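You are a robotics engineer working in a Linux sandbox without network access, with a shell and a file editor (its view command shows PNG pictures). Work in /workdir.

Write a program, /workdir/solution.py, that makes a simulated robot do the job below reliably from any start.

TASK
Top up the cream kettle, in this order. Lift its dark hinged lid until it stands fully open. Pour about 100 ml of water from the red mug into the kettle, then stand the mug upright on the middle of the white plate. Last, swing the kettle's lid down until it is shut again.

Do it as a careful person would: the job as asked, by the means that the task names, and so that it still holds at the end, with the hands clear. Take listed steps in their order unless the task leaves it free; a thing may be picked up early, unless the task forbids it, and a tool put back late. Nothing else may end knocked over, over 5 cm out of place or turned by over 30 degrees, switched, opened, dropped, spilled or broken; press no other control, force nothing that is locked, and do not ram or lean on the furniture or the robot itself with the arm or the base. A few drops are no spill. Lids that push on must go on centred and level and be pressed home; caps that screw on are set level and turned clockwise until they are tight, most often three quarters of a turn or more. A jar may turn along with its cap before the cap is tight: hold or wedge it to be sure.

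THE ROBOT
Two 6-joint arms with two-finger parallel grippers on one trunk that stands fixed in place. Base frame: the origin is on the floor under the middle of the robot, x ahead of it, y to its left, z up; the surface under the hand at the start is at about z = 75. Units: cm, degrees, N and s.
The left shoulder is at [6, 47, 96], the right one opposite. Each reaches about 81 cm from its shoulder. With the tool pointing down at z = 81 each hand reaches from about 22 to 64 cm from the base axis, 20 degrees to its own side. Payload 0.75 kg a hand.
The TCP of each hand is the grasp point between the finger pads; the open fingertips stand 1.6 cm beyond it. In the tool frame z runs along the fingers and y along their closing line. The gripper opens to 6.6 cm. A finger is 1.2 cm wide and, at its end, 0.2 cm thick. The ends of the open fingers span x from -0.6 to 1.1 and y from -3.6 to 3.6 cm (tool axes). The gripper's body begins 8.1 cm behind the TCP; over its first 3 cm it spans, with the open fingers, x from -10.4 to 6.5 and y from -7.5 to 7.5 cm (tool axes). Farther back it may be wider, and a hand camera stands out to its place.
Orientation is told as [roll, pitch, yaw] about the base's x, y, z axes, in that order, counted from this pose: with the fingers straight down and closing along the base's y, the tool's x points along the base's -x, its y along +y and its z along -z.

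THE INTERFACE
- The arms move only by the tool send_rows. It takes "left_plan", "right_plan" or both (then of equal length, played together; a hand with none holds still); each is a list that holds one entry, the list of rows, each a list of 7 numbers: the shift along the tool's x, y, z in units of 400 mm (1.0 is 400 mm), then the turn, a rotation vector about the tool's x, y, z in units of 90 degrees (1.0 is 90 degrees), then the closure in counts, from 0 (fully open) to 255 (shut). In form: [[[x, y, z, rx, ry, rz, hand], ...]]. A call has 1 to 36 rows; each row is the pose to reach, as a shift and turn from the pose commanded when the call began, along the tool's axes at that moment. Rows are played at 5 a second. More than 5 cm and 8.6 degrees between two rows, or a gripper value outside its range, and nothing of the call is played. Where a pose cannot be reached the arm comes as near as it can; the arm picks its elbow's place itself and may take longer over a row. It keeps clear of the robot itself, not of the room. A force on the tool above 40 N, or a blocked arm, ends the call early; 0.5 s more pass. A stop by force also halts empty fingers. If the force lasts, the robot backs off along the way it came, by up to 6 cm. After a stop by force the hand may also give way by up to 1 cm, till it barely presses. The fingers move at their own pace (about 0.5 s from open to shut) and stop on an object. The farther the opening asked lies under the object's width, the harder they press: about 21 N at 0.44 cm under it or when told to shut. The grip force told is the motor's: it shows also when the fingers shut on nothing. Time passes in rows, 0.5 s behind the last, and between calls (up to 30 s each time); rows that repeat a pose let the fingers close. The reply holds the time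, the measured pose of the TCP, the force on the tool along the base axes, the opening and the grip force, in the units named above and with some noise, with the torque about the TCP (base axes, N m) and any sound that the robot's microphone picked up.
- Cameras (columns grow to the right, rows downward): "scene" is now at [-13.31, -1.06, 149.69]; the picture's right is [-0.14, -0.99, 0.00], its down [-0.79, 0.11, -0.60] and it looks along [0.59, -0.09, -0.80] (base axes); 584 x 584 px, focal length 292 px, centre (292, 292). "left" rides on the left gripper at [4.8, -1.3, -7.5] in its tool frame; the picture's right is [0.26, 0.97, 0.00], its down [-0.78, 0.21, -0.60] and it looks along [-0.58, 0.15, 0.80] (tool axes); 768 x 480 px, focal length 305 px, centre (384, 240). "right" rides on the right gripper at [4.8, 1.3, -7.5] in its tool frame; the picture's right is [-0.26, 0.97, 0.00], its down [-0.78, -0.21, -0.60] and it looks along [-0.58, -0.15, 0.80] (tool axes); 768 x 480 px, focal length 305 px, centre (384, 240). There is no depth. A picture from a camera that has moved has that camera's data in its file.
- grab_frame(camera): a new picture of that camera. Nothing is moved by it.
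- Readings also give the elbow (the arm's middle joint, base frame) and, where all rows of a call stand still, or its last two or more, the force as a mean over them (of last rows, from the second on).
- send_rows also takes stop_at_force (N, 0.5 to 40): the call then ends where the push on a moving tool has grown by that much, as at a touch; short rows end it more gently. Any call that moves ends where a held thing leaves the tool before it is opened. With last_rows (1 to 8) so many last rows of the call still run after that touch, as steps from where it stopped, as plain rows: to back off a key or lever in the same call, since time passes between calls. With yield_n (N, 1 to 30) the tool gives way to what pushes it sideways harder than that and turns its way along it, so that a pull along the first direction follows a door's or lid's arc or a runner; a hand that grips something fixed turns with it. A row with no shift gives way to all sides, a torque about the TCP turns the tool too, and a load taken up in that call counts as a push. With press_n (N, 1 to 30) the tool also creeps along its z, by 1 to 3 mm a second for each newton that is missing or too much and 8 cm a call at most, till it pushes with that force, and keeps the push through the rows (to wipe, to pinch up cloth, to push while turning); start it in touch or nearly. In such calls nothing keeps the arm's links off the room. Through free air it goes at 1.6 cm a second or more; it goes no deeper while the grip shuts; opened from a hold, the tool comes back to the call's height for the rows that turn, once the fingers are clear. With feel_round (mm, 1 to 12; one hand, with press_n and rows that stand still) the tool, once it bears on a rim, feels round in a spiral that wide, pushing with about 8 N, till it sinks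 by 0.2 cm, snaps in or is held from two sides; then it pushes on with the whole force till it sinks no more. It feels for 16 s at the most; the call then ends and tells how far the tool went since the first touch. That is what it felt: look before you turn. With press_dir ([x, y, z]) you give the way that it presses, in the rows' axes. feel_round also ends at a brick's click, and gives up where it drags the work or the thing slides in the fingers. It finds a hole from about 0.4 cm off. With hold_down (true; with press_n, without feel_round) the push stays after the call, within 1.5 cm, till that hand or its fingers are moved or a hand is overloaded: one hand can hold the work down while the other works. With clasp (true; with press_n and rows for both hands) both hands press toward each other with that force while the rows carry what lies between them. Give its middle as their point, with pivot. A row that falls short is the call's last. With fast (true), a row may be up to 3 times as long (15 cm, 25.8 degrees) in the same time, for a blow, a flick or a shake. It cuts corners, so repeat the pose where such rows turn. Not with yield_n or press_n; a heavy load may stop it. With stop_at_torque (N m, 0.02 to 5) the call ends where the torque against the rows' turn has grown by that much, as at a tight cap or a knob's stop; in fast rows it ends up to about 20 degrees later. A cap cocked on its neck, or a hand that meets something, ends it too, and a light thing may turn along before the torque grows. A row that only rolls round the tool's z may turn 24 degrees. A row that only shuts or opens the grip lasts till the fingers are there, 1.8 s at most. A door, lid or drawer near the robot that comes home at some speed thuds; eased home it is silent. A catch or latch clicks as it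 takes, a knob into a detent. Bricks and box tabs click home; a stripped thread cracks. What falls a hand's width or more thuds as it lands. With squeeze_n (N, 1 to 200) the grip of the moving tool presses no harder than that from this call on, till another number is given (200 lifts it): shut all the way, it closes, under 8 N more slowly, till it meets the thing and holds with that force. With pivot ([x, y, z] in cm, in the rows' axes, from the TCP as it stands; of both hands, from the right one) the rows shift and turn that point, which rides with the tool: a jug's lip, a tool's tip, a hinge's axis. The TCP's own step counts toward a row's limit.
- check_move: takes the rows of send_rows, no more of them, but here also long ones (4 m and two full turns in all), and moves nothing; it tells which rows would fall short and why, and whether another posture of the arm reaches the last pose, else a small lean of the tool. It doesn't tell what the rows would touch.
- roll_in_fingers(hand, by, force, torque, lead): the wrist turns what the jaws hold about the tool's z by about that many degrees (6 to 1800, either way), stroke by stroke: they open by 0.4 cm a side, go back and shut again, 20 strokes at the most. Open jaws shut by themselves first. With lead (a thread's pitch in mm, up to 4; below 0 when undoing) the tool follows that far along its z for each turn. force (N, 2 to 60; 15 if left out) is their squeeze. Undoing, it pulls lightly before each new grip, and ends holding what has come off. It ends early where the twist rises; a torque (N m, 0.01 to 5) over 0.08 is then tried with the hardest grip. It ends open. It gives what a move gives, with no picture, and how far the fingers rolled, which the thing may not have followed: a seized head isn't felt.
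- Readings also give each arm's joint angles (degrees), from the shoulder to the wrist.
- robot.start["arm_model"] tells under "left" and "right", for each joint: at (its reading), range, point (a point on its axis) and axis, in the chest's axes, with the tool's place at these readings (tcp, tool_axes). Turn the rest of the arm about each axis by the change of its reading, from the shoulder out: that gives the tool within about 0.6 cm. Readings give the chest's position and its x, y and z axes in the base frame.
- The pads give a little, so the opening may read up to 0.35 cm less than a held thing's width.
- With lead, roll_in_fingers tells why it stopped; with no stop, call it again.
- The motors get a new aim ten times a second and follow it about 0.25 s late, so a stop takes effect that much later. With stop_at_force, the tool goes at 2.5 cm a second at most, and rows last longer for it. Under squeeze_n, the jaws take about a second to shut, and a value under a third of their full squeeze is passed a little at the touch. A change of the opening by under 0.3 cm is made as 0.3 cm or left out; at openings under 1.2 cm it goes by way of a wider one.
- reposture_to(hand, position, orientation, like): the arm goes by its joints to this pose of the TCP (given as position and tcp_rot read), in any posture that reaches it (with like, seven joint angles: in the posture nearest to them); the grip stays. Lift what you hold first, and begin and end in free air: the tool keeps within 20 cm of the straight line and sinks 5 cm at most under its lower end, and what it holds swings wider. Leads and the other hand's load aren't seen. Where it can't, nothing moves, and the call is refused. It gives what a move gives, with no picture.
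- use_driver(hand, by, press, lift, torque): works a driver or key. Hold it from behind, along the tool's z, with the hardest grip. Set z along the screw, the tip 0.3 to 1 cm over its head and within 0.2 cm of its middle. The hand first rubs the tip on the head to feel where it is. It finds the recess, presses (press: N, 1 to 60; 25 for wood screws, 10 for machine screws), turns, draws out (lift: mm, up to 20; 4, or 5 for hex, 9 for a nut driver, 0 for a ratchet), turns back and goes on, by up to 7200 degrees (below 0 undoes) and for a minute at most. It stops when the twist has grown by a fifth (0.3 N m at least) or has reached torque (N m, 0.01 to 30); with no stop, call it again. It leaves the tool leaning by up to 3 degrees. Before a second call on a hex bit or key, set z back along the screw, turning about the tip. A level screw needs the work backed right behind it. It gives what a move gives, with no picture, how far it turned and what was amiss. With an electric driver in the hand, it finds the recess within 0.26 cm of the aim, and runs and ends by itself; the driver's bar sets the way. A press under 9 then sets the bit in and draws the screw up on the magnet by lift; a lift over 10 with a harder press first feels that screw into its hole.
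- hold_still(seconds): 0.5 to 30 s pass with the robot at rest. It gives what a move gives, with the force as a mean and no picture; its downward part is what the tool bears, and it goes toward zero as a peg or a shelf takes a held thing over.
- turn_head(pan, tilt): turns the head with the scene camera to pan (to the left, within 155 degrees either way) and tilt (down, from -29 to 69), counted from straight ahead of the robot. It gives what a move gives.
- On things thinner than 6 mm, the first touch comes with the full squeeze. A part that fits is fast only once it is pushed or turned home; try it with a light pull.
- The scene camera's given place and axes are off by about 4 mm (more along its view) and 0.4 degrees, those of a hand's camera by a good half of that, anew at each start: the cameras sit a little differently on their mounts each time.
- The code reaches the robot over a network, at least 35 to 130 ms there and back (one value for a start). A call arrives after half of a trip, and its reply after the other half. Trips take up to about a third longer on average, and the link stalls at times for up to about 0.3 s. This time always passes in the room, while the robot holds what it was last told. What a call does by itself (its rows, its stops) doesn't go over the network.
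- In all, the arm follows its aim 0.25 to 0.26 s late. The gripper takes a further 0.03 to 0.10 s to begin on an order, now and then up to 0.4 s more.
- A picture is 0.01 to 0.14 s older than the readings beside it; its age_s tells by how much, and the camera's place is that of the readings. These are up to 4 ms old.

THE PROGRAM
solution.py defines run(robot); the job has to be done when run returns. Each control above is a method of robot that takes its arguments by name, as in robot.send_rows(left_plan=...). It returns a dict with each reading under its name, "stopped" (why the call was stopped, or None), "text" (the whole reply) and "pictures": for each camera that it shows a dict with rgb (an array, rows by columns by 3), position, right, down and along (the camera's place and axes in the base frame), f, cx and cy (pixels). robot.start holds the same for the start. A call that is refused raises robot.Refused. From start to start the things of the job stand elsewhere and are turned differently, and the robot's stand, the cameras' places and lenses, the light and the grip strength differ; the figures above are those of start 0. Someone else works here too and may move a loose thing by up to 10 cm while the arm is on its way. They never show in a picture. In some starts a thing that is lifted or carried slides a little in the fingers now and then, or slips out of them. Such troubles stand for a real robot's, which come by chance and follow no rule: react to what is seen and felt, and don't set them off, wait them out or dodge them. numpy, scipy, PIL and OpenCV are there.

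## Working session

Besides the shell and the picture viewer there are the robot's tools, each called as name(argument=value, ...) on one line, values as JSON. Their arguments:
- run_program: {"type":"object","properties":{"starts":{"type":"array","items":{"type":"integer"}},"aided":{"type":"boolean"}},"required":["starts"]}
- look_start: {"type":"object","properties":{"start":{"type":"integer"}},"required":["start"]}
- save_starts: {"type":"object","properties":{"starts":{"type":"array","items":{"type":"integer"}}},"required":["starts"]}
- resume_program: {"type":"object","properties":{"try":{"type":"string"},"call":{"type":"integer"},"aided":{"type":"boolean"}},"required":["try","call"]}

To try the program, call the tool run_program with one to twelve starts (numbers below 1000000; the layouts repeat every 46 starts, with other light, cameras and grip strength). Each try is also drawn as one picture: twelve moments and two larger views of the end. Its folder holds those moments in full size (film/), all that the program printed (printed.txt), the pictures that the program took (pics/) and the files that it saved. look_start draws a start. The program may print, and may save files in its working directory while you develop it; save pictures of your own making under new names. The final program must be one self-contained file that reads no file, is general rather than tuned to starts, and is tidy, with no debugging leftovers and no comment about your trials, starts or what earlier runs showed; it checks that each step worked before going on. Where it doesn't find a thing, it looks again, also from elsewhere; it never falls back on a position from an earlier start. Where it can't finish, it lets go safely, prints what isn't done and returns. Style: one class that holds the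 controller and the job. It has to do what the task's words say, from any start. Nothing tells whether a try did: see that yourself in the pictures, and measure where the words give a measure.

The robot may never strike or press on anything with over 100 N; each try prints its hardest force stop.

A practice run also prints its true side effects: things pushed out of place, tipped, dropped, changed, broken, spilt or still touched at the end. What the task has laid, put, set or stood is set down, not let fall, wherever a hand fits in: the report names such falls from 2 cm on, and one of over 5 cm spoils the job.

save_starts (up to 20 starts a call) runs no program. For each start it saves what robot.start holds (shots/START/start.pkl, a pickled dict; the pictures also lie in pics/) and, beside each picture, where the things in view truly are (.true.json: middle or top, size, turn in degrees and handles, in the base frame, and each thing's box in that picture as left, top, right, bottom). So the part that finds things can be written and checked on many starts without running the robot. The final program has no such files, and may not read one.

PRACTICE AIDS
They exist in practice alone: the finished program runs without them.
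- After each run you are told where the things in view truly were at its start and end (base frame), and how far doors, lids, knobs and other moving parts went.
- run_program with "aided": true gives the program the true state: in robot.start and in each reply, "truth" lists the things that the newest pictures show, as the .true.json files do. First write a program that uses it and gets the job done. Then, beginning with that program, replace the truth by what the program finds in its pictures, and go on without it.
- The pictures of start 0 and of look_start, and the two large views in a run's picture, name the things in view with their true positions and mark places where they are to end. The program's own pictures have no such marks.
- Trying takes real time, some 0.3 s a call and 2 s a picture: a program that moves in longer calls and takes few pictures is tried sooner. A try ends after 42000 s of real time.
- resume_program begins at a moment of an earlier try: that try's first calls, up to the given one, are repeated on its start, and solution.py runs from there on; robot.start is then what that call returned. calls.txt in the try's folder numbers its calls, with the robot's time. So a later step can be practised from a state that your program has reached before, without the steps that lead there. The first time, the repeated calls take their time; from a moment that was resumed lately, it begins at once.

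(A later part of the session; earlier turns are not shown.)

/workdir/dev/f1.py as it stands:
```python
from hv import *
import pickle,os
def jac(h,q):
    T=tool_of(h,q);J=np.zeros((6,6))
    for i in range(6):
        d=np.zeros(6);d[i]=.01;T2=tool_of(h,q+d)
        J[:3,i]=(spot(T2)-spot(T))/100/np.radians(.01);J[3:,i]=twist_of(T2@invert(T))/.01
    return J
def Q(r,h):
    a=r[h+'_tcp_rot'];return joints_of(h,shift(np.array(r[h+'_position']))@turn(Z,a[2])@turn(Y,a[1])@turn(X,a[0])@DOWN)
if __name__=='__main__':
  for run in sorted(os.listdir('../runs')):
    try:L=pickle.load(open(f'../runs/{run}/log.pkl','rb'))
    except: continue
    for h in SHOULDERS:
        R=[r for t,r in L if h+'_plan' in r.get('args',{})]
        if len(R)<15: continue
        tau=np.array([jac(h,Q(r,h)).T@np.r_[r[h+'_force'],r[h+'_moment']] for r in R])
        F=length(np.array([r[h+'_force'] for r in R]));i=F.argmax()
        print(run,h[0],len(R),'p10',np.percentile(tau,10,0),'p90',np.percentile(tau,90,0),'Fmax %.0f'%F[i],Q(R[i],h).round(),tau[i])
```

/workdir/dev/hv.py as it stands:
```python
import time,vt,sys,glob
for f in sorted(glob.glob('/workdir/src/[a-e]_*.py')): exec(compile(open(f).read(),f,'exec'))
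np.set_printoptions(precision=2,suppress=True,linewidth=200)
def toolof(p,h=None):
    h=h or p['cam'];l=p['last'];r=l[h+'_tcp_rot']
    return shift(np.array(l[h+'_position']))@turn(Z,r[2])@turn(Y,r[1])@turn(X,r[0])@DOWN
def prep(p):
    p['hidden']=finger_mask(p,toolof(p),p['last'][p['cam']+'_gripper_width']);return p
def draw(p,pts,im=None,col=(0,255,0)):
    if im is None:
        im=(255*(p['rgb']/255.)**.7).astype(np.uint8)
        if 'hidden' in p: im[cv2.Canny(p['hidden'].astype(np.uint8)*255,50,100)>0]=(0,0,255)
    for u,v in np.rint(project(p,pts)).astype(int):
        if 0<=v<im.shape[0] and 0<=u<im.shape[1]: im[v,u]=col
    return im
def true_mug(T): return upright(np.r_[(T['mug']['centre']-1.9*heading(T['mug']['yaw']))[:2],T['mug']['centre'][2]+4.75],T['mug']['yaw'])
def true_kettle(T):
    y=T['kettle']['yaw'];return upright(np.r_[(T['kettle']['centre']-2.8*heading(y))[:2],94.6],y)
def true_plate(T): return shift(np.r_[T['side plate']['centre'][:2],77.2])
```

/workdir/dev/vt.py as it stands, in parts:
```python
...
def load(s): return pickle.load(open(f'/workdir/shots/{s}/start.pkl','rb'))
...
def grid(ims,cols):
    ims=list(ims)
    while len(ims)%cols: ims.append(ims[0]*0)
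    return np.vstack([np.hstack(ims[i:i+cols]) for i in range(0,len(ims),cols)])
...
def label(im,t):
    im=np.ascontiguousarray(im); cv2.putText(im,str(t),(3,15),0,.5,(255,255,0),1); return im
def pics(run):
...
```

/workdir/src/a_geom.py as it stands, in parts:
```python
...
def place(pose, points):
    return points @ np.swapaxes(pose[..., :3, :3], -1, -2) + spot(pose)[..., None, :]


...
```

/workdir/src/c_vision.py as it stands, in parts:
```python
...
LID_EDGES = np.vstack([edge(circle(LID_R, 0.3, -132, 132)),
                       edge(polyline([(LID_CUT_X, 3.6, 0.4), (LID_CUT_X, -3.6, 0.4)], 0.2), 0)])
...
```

run_program(starts=[4,33,6,14,24,8,22,16], aided=true)

```text
start 4: the program ran to its end; ended at 93 s after 41 calls; force stops 0; side effects: kettle lid is still touched; picture: runs/016_start4/film.png
truly, at the start (base frame, cm): kettle lid middle [60.3, 23.7, 94.9], turned to -0.0 degrees (shut 0.0, open 82.0); mug middle [39.9, -8.9, 79.7], turned -147.0 degrees; kettle middle [60.6, 26.5, 84.8], turned 84.0 degrees; side plate middle [36.4, -31.3, 76.1], turned 162.0 degrees
truly, at the end (base frame, cm): kettle lid middle [59.7, 22.7, 94.9], turned to -0.0 degrees (shut 0.0, open 82.0); mug middle [39.9, -8.9, 79.7], turned -147.0 degrees; kettle middle [60.1, 25.6, 84.9], turned 85.0 degrees; side plate middle [36.4, -31.3, 76.1], turned 162.0 degrees; mug middle [78.9, 21.3, 79.8], turned -20.0 degrees; lid middle [62.0, 47.0, 85.3], turned -80.0 degrees; salt drum lid middle [86.5, 35.5, 92.8], turned -65.0 degrees; choc spread jar middle [62.0, 47.0, 80.5], turned -80.0 degrees; salt drum middle [86.5, 35.5, 84.0], turned -65.0 degrees; steel mixing bowl middle [82.6, -3.5, 80.2], turned -90.0 degrees; chocolate-smeared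 mug middle [94.5, 15.8, 79.8], turned -39.0 degrees; checked tea towel middle [72.9, -10.7, 75.2], its own corners [[67.0, -29.5, 75.1], [66.9, -29.4, 75.3], [92.4, -13.5, 75.3], [92.5, -13.6, 75.1]], 51% lying open
truly, parts that move: kettle lid turns from 0 (shut) to 82 (open) degrees: -0 at the start, -0 to 0.1 on the way, -0 at the end; kitchen scale tare button slides from 0 (shut) to 2 (open) mm: -0 at the start, -0 to -0 on the way, -0 at the end; kettle switch turns from 0 (shut) to 14 (open) degrees: -0 at the start, -0 to -0 on the way, -0 at the end

start 33: the program ran to its end; ended at 65 s after 23 calls; force stops 0; side effects: none; picture: runs/016_start33/film.png
truly, at the start (base frame, cm): kettle lid middle [47.9, 14.3, 94.9], turned to -0.0 degrees (shut 0.0, open 82.0); mug middle [29.4, -14.2, 79.7], turned 45.0 degrees; kettle middle [48.5, 11.5, 84.8], turned -77.0 degrees; side plate middle [28.8, -37.5, 76.1], turned 15.0 degrees; teaspoon middle [30.0, 65.0, 75.7], turned -90.0 degrees; kettle switch middle [39.6, 7.0, 77.2], turned to -0.0 degrees (shut 0.0, open 14.0); dial middle [50.0, 74.5, 79.8], turned to 0.0 degrees (shut 0.0, open 355.0)
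truly, at the end (base frame, cm): kettle lid middle [47.9, 14.3, 94.9], turned to -0.0 degrees (shut 0.0, open 82.0); mug middle [29.4, -14.2, 79.7], turned 45.0 degrees; kettle middle [48.5, 11.5, 84.8], turned -77.0 degrees; side plate middle [28.8, -37.5, 76.1], turned 15.0 degrees; kettle switch middle [39.6, 7.0, 77.2], turned to -0.0 degrees (shut 0.0, open 14.0); lid middle [52.0, 37.0, 85.3], turned -80.0 degrees; choc spread jar middle [52.0, 37.0, 80.5], turned -80.0 degrees; mug middle [68.9, 11.3, 79.8], turned -20.0 degrees; salt drum lid middle [76.5, 25.5, 92.8], turned -65.0 degrees; salt drum middle [76.5, 25.5, 84.0], turned -65.0 degrees; baking tray middle [65.0, -66.5, 75.9], turned 0.0 degrees
truly, parts that move: kettle lid turns from 0 (shut) to 82 (open) degrees: -0 at the start, -0 to -0 on the way, -0 at the end; kettle switch turns from 0 (shut) to 14 (open) degrees: -0 at the start, -0 to -0 on the way, -0 at the end; dial turns from 0 (shut) to 355 (open) degrees: 0 at the start, 0 to 0 on the way, 0 at the end; kitchen scale tare button slides from 0 (shut) to 2 (open) mm: -0 at the start, -0 to -0 on the way, -0 at the end
Traceback (most recent call last):
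  File "solution.py", line 932, in dev_run
    job = make(tap); tap.job = job; body(job, tap)
                                    ~~~~^^^^^^^^^^
  File "solution.py", line 968, in body
    j.take_knob(h, (g[0], g[1], g[1]))
    ~~~~~~~~~~~^^^^^^^^^^^^^^^^^^^^^^^
  File "solution.py", line 866, in take_knob
    self.locate(hand, "kettle")
    ~~~~~~~~~~~^^^^^^^^^^^^^^^^
  File "solution.py", line 944, in locate
    v = super().locate(hand, name); t = s.robot
  File "solution.py", line 797, in locate
    raise RuntimeError(f"the {name} isn't where it was")
RuntimeError: the kettle isn't where it was

start 6: the program ran to its end; ended at 18 s after 7 calls; force stops 0; side effects: none; picture: runs/016_start6/film.png
truly, at the start (base frame, cm): kettle lid middle [54.1, 28.7, 94.9], turned to -0.0 degrees (shut 0.0, open 82.0); mug middle [31.4, 3.4, 79.7], turned -165.0 degrees; kettle middle [53.7, 31.5, 84.8], turned 99.0 degrees; side plate middle [32.7, -21.6, 76.1], turned -138.0 degrees; teaspoon middle [35.0, 80.0, 75.7], turned -90.0 degrees
truly, at the end (base frame, cm): kettle lid middle [54.1, 28.7, 94.9], turned to -0.0 degrees (shut 0.0, open 82.0); mug middle [31.4, 3.4, 79.7], turned -165.0 degrees; kettle middle [53.7, 31.5, 84.8], turned 99.0 degrees; side plate middle [32.7, -21.6, 76.1], turned -138.0 degrees; lid middle [57.0, 52.0, 85.3], turned -80.0 degrees; mug middle [73.9, 26.3, 79.8], turned -20.0 degrees; choc spread jar middle [57.0, 52.0, 80.5], turned -80.0 degrees; salt drum lid middle [81.4, 40.5, 92.8], turned -65.0 degrees; salt drum middle [81.4, 40.5, 84.0], turned -65.0 degrees
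truly, parts that move: kettle lid turns from 0 (shut) to 82 (open) degrees: -0 at the start, -0 to -0 on the way, -0 at the end; kettle switch turns from 0 (shut) to 14 (open) degrees: -0 at the start, -0 to -0 on the way, -0 at the end
Traceback (most recent call last):
  File "solution.py", line 932, in dev_run
    job = make(tap); tap.job = job; body(job, tap)
                                    ~~~~^^^^^^^^^^
  File "solution.py", line 960, in body
    j.calibrate(h, 'kettle'); K0 = tap.true('kettle')
    ~~~~~~~~~~~^^^^^^^^^^^^^
  File "solution.py", line 949, in calibrate
    super().calibrate(hand, name); s.robot.say('     CAL', hand, s.offsets[hand], s.camera_shift[hand])
    ~~~~~~~~~~~~~~~~~^^^^^^^^^^^^
  File "solution.py", line 815, in calibrate
    raise RuntimeError(f"the {name} isn't where it was")
RuntimeError: the kettle isn't where it was

start 14: the program ran to its end; ended at 85 s after 39 calls; force stops 0; side effects: kettle lid is still touched; picture: runs/016_start14/film.png
truly, at the start (base frame, cm): kettle lid middle [53.3, 25.5, 94.9], turned to -0.0 degrees (shut 0.0, open 82.0); mug middle [39.6, 4.6, 79.7], turned 73.0 degrees; kettle middle [53.7, 28.3, 84.8], turned 84.0 degrees; side plate middle [37.8, -29.5, 76.1], turned -140.0 degrees
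truly, at the end (base frame, cm): kettle lid middle [53.1, 24.9, 95.1], turned to -0.0 degrees (shut 0.0, open 82.0); mug middle [39.6, 4.6, 79.7], turned 73.0 degrees; kettle middle [53.9, 27.8, 85.1], turned 78.0 degrees; side plate middle [37.8, -29.5, 76.1], turned -140.0 degrees; lid middle [62.0, 47.0, 85.3], turned -80.0 degrees; mug middle [78.9, 21.3, 79.8], turned -20.0 degrees; choc spread jar middle [62.0, 47.0, 80.5], turned -80.0 degrees; salt drum lid middle [86.4, 35.5, 92.8], turned -65.0 degrees; salt drum middle [86.4, 35.5, 84.0], turned -65.0 degrees; steel mixing bowl middle [82.6, -3.5, 80.2], turned -90.0 degrees
truly, parts that move: kettle lid turns from 0 (shut) to 82 (open) degrees: -0 at the start, -0 to 0.2 on the way, -0 at the end; kitchen scale tare button slides from 0 (shut) to 2 (open) mm: -0 at the start, -0 to -0 on the way, -0 at the end; kettle switch turns from 0 (shut) to 14 (open) degrees: -0 at the start, -0 to -0 on the way, -0 at the end

start 24: the program ran to its end; ended at 66 s after 27 calls; force stops 0; side effects: kettle lid is still touched; picture: runs/016_start24/film.png
truly, at the start (base frame, cm): kettle lid middle [54.5, 21.3, 94.9], turned to -0.0 degrees (shut 0.0, open 82.0); mug middle [32.6, -0.1, 79.7], turned -110.0 degrees; kettle middle [52.8, 19.0, 84.8], turned -124.0 degrees; side plate middle [32.4, -28.4, 76.1], turned 101.0 degrees; kettle switch middle [43.5, 22.5, 77.2], turned to -0.0 degrees (shut 0.0, open 14.0)
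truly, at the end (base frame, cm): kettle lid middle [54.5, 21.5, 95.3], turned to 3.9 degrees (shut 0.0, open 82.0); mug middle [32.6, -0.1, 79.7], turned -110.0 degrees; kettle middle [52.9, 19.2, 84.8], turned -124.0 degrees; side plate middle [32.4, -28.4, 76.1], turned 101.0 degrees; lid middle [57.0, 42.0, 85.3], turned -80.0 degrees; kettle switch middle [43.5, 22.5, 77.2], turned to 0.0 degrees (shut 0.0, open 14.0); choc spread jar middle [57.0, 42.0, 80.5], turned -80.0 degrees; mug middle [73.9, 16.3, 79.8], turned -20.0 degrees; salt drum lid middle [81.4, 30.5, 92.8], turned -65.0 degrees; salt drum middle [81.4, 30.5, 84.0], turned -65.0 degrees; chocolate-smeared mug middle [89.5, 10.8, 79.8], turned -39.0 degrees; steel mixing bowl middle [77.6, -8.5, 80.2], turned -90.0 degrees
truly, parts that move: kettle lid turns from 0 (shut) to 82 (open) degrees: -0 at the start, -0 to 3.9 on the way, 3.9 at the end; kettle switch turns from 0 (shut) to 14 (open) degrees: -0 at the start, -0 to -0 on the way, 0 at the end; kitchen scale tare button slides from 0 (shut) to 2 (open) mm: -0 at the start, -0 to -0 on the way, -0 at the end; dial turns from 0 (shut) to 355 (open) degrees: 0 at the start, 0 to 0 on the way, 0 at the end

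start 8: the program ran to its end; ended at 8 s after 1 calls; force stops 1, the hardest at 40 N; side effects: none; picture: runs/016_start8/film.png
truly, at the start (base frame, cm): kettle lid middle [45.8, 8.2, 94.9], turned to -0.0 degrees (shut 0.0, open 82.0); mug middle [25.5, -16.6, 79.7], turned -172.0 degrees; kettle middle [43.4, 6.8, 84.8], turned -150.0 degrees; side plate middle [29.1, -36.7, 76.1], turned 146.0 degrees; kettle switch middle [36.5, 14.0, 77.2], turned to -0.0 degrees (shut 0.0, open 14.0); lid middle [52.0, 32.0, 85.3], turned -80.0 degrees
truly, at the end (base frame, cm): kettle lid middle [45.8, 8.2, 94.9], turned to -0.0 degrees (shut 0.0, open 82.0); mug middle [25.5, -16.6, 79.7], turned -172.0 degrees; kettle middle [43.4, 6.8, 84.8], turned -150.0 degrees; side plate middle [29.1, -36.7, 76.1], turned 146.0 degrees; dial middle [50.0, 69.5, 79.8], turned to 0.0 degrees (shut 0.0, open 355.0); kitchen timer middle [50.0, 69.5, 76.7], turned -75.0 degrees; lid middle [52.0, 32.0, 85.3], turned -80.0 degrees; kitchen scale middle [64.0, 51.0, 75.9], turned -86.0 degrees; teaspoon middle [30.0, 60.0, 75.7], turned -90.0 degrees
truly, parts that move: kettle lid turns from 0 (shut) to 82 (open) degrees: -0 at the start, -0 to -0 on the way, -0 at the end; kettle switch turns from 0 (shut) to 14 (open) degrees: -0 at the start, -0 to -0 on the way, -0 at the end; dial turns from 0 (shut) to 355 (open) degrees: 0 at the start, 0 to 0 on the way, 0 at the end
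 body
    j.stand_aside('left'); j.stand_aside('right'); j.survey('kettle', 'mug', 'plate')
    ~~~~~~~~~~~~~^^^^^^^^
  File "solution.py", line 737, in stand_aside
    self.move(hand, tool_of(hand, joints[1:]))
    ~~~~~~~~~^^^^^^^^^^^^^^^^^^^^^^^^^^^^^^^^^
  File "solution.py", line 711, in move
    self.send(hand, commands)
    ~~~~~~~~~^^^^^^^^^^^^^^^^
  File "solution.py", line 678, in send
    raise RuntimeError(f"the {hand} arm was stopped: {self.readings['stopped'] or 'out of reach'}")
RuntimeError: the left arm was stopped: stopped in row 35 (left hand): the force on the tool passed its limit at 40 N (the readings are from after the stop); the commanded pose is now the measured one

start 22: the program ran to its end; ended at 42 s after 11 calls; force stops 0; side effects: none; picture: runs/016_start22/film.png
truly, at the start (base frame, cm): kettle lid middle [46.6, 9.3, 94.9], turned to -0.0 degrees (shut 0.0, open 82.0); mug middle [30.3, -12.5, 79.7], turned -82.0 degrees; kettle middle [47.6, 11.9, 84.8], turned 69.0 degrees; side plate middle [31.3, -38.6, 76.1], turned -178.0 degrees; lid middle [52.0, 32.0, 85.3], turned -80.0 degrees
truly, at the end (base frame, cm): kettle lid middle [46.6, 9.3, 94.9], turned to -0.0 degrees (shut 0.0, open 82.0); mug middle [30.3, -12.5, 79.7], turned -82.0 degrees; kettle middle [47.6, 11.9, 84.8], turned 69.0 degrees; side plate middle [31.3, -38.6, 76.1], turned -178.0 degrees; lid middle [52.0, 32.0, 85.3], turned -80.0 degrees; choc spread jar middle [52.0, 32.0, 80.5], turned -80.0 degrees; mug middle [68.9, 6.3, 79.8], turned -20.0 degrees; salt drum lid middle [76.5, 20.5, 92.8], turned -65.0 degrees; wooden spoon middle [63.0, -52.5, 75.8], turned 2.0 degrees; baking tray middle [65.0, -71.5, 75.9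], turned 0.0 degrees; salt drum middle [76.5, 20.5, 84.0], turned -65.0 degrees
truly, parts that move: kettle lid turns from 0 (shut) to 82 (open) degrees: -0 at the start, -0 to -0 on the way, -0 at the end; dial turns from 0 (shut) to 355 (open) degrees: 0 at the start, 0 to 0 on the way, 0 at the end; kettle switch turns from 0 (shut) to 14 (open) degrees: -0 at the start, -0 to -0 on the way, -0 at the end
Traceback (most recent call last):
  File "solution.py", line 932, in dev_run
    job = make(tap); tap.job = job; body(job, tap)
                                    ~~~~^^^^^^^^^^
  File "solution.py", line 960, in body
    j.calibrate(h, 'kettle'); K0 = tap.true('kettle')
    ~~~~~~~~~~~^^^^^^^^^^^^^
  File "solution.py", line 949, in calibrate
    super().calibrate(hand, name); s.robot.say('     CAL', hand, s.offsets[hand], s.camera_shift[hand])
    ~~~~~~~~~~~~~~~~~^^^^^^^^^^^^
  File "solution.py", line 815, in calibrate
    raise RuntimeError(f"the {name} isn't where it was")
RuntimeError: the kettle isn't where it was

start 16: the program ran to its end; ended at 62 s after 22 calls; force stops 0; side effects: none; picture: runs/016_start16/film.png
truly, at the start (base frame, cm): kettle lid middle [56.2, 21.5, 94.9], turned to -0.0 degrees (shut 0.0, open 82.0); mug middle [32.5, -8.3, 79.7], turned 175.0 degrees; kettle middle [55.6, 18.8, 84.8], turned -102.0 degrees; side plate middle [34.0, -42.8, 76.1], turned 17.0 degrees; teaspoon middle [35.0, 65.0, 75.7], turned -90.0 degrees
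truly, at the end (base frame, cm): kettle lid middle [56.2, 21.5, 94.9], turned to -0.0 degrees (shut 0.0, open 82.0); mug middle [32.5, -8.3, 79.7], turned 175.0 degrees; kettle middle [55.6, 18.8, 84.8], turned -102.0 degrees; side plate middle [34.0, -42.8, 76.1], turned 17.0 degrees; lid middle [57.0, 37.0, 85.3], turned -80.0 degrees; choc spread jar middle [57.0, 37.0, 80.5], turned -80.0 degrees; kettle switch middle [45.6, 18.4, 77.2], turned to -0.0 degrees (shut 0.0, open 14.0); salt drum lid middle [81.5, 25.5, 92.8], turned -65.0 degrees; mug middle [73.9, 11.3, 79.8], turned -20.0 degrees; salt drum middle [81.5, 25.5, 84.0], turned -65.0 degrees; kitchen scale tare button middle [60.8, 49.9, 76.9], slid to -0.0 (shut 0.0, open 0.2); kitchen scale middle [69.0, 56.0, 75.9], turned -86.0 degrees; chocolate-smeared mug middle [89.5, 5.8, 79.8], turned -39.0 degrees
truly, parts that move: kettle lid turns from 0 (shut) to 82 (open) degrees: -0 at the start, -0 to -0 on the way, -0 at the end; kettle switch turns from 0 (shut) to 14 (open) degrees: -0 at the start, -0 to -0 on the way, -0 at the end; kitchen scale tare button slides from 0 (shut) to 2 (open) mm: -0 at the start, -0 to -0 on the way, -0 at the end; dial turns from 0 (shut) to 355 (open) degrees: 0 at the start, 0 to 0 on the way, 0 at the end
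Traceback (most recent call last):
  File "solution.py", line 932, in dev_run
    job = make(tap); tap.job = job; body(job, tap)
                                    ~~~~^^^^^^^^^^
  File "solution.py", line 968, in body
    j.take_knob(h, (g[0], g[1], g[1]))
    ~~~~~~~~~~~^^^^^^^^^^^^^^^^^^^^^^^
  File "solution.py", line 866, in take_knob
    self.locate(hand, "kettle")
    ~~~~~~~~~~~^^^^^^^^^^^^^^^^
  File "solution.py", line 944, in locate
    v = super().locate(hand, name); t = s.robot
  File "solution.py", line 797, in locate
    raise RuntimeError(f"the {name} isn't where it was")
RuntimeError: the kettle isn't where it was
```

```bash
cd /workdir; for s in 4 33 6 14 24 8 22 16; do echo -n "$s "; grep -E "==|Error" runs/016_start$s/dev.txt; done
```

```text
4 == grip [270. -30.   0.] 0.2
== pull | L0 t1 x0.1 z0.1 F-17 M0.18 | L0 t3 x0.0 z0.3 F-18 M-0.14 | L0 t5 x-0.2 z0.5 F-22 M0.15 | L0 t9 x-0.4 z0.8 F-22 M0.13 | L0 t11 x-0.5 z1.3 F-22 M0.15 | L0 t11 x-0.4 z1.4 F-24 M0.07 | L0 t11 x-0.5 z2.1 F-23 M0.06
== couple | L-0 t7 x-1.5 z0.7 F8 M-0.43 | L0 t8 x-1.1 z0.8 F6 M-0.45 | L0 t8 x-1.1 z0.8 F4 M-0.41 | L0 t9 x-0.9 z0.8 F2 M-0.32 | L0 t9 x-1.0 z0.8 F1 M-0.34 | L0 t9 x-0.8 z0.8 F-4 M-0.27 | L0 t10 x-0.5 z0.9 F-9 M-0.24
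33 == grip [ 90. -40.   0.] 0.4
    raise RuntimeError(f"the {name} isn't where it was")
RuntimeError: the kettle isn't where it was
6     raise RuntimeError(f"the {name} isn't where it was")
RuntimeError: the kettle isn't where it was
14 == grip [270. -10.   0.] 0.0
== pull | L0 t1 x-0.3 z0.1 F-15 M0.21 | L0 t5 x-0.5 z0.5 F-20 M0.16 | L0 t9 x-0.7 z0.9 F-22 M0.13 | L0 t10 x-0.8 z1.1 F-22 M0.14 | L0 t10 x-0.7 z1.7 F-21 M0.12
== couple | L-0 t8 x-1.4 z0.8 F12 M-0.44 | L-0 t9 x-1.2 z0.8 F8 M-0.33 | L-0 t9 x-1.2 z0.8 F5 M-0.07 | L0 t10 x-0.9 z0.9 F3 M-0.16 | L0 t11 x-0.6 z0.9 F-2 M-0.31 | L0 t11 x-0.5 z1.0 F-2 M-0.43 | L0 t12 x-0.2 z1.0 F-7 M-0.46
24 == grip [ 90. -20.   0.] 0.1
== pull | L4 t0 x-0.2 z0.4 F-14 M0.30 OPEN 28.6
8     raise RuntimeError(f"the {hand} arm was stopped: {self.readings['stopped'] or 'out of reach'}")
RuntimeError: the left arm was stopped: stopped in row 35 (left hand): the force on the tool passed its limit at 40 N (the readings are from after the stop); the commanded pose is now the measured one
22     raise RuntimeError(f"the {name} isn't where it was")
RuntimeError: the kettle isn't where it was
16 == grip [ 90. -20.   0.] 0.1
    raise RuntimeError(f"the {name} isn't where it was")
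RuntimeError: the kettle isn't where it was
```

```bash
cd /workdir/dev; head -c 420 ../runs/016_start8/dev.txt; python3 - <<'E'
from f1 import *
print()
print([ (s,round(Q(vt.load(s),'left')[2]),round(Q(vt.load(s),'right')[2])) for s in range(36) if min(Q(vt.load(s),'left')[2],Q(vt.load(s),'right')[2])<40])
ims=[]
for s in (33,6,22,16):
    p=vt.pics(f'016_start{s}')[-1];T=p['T'];prep(p)
    ims.append(vt.label(cv2.resize(draw(p,place(true_kettle(T),LID_EDGES[:,:3])),None,fx=.6,fy=.6,interpolation=cv2.INTER_AREA),s))
P=vt.pics('015_start1')
for p in P:
    if p['job']['lid_angle']==82 and p['tag'].endswith('body'):
        im=p['rgb'] if p['cam']!='scene' else cv2.resize(p['rgb'][110:350,60:444],None,fx=2,fy=2)
        ims.append(cv2.resize(im,None,fx=.6,fy=.6,interpolation=cv2.INTER_AREA))
vt.out(vt.grid(ims,3))
E
```

```text
1 body>stand_aside>move l t 7.7 [ 50.1  61.7 115.4] e [0.5 0.5 0.5] F [-22  -8 -20] w 6.6 | lid -0.0 K [43.4,6.8,84.8] -150.0 0 M [25.5,-16.6,79.7] -172.0 0 {'stopped': 'stopped in row 35 (left hand): the force on the tool passed its limit at 40 N (the readings are from after the stop); the commanded pose is now the measured one', 'stopped in row 35 (left hand)': 'the force on the tool passed its limit at 40 N (the r
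[(0, 58, 36), (2, 89, 32), (4, 71, 22), (5, 40, 63), (7, 70, 36), (8, 22, 52), (12, 52, 30), (13, 58, 37), (27, 61, 38), (34, 71, 36)]
```

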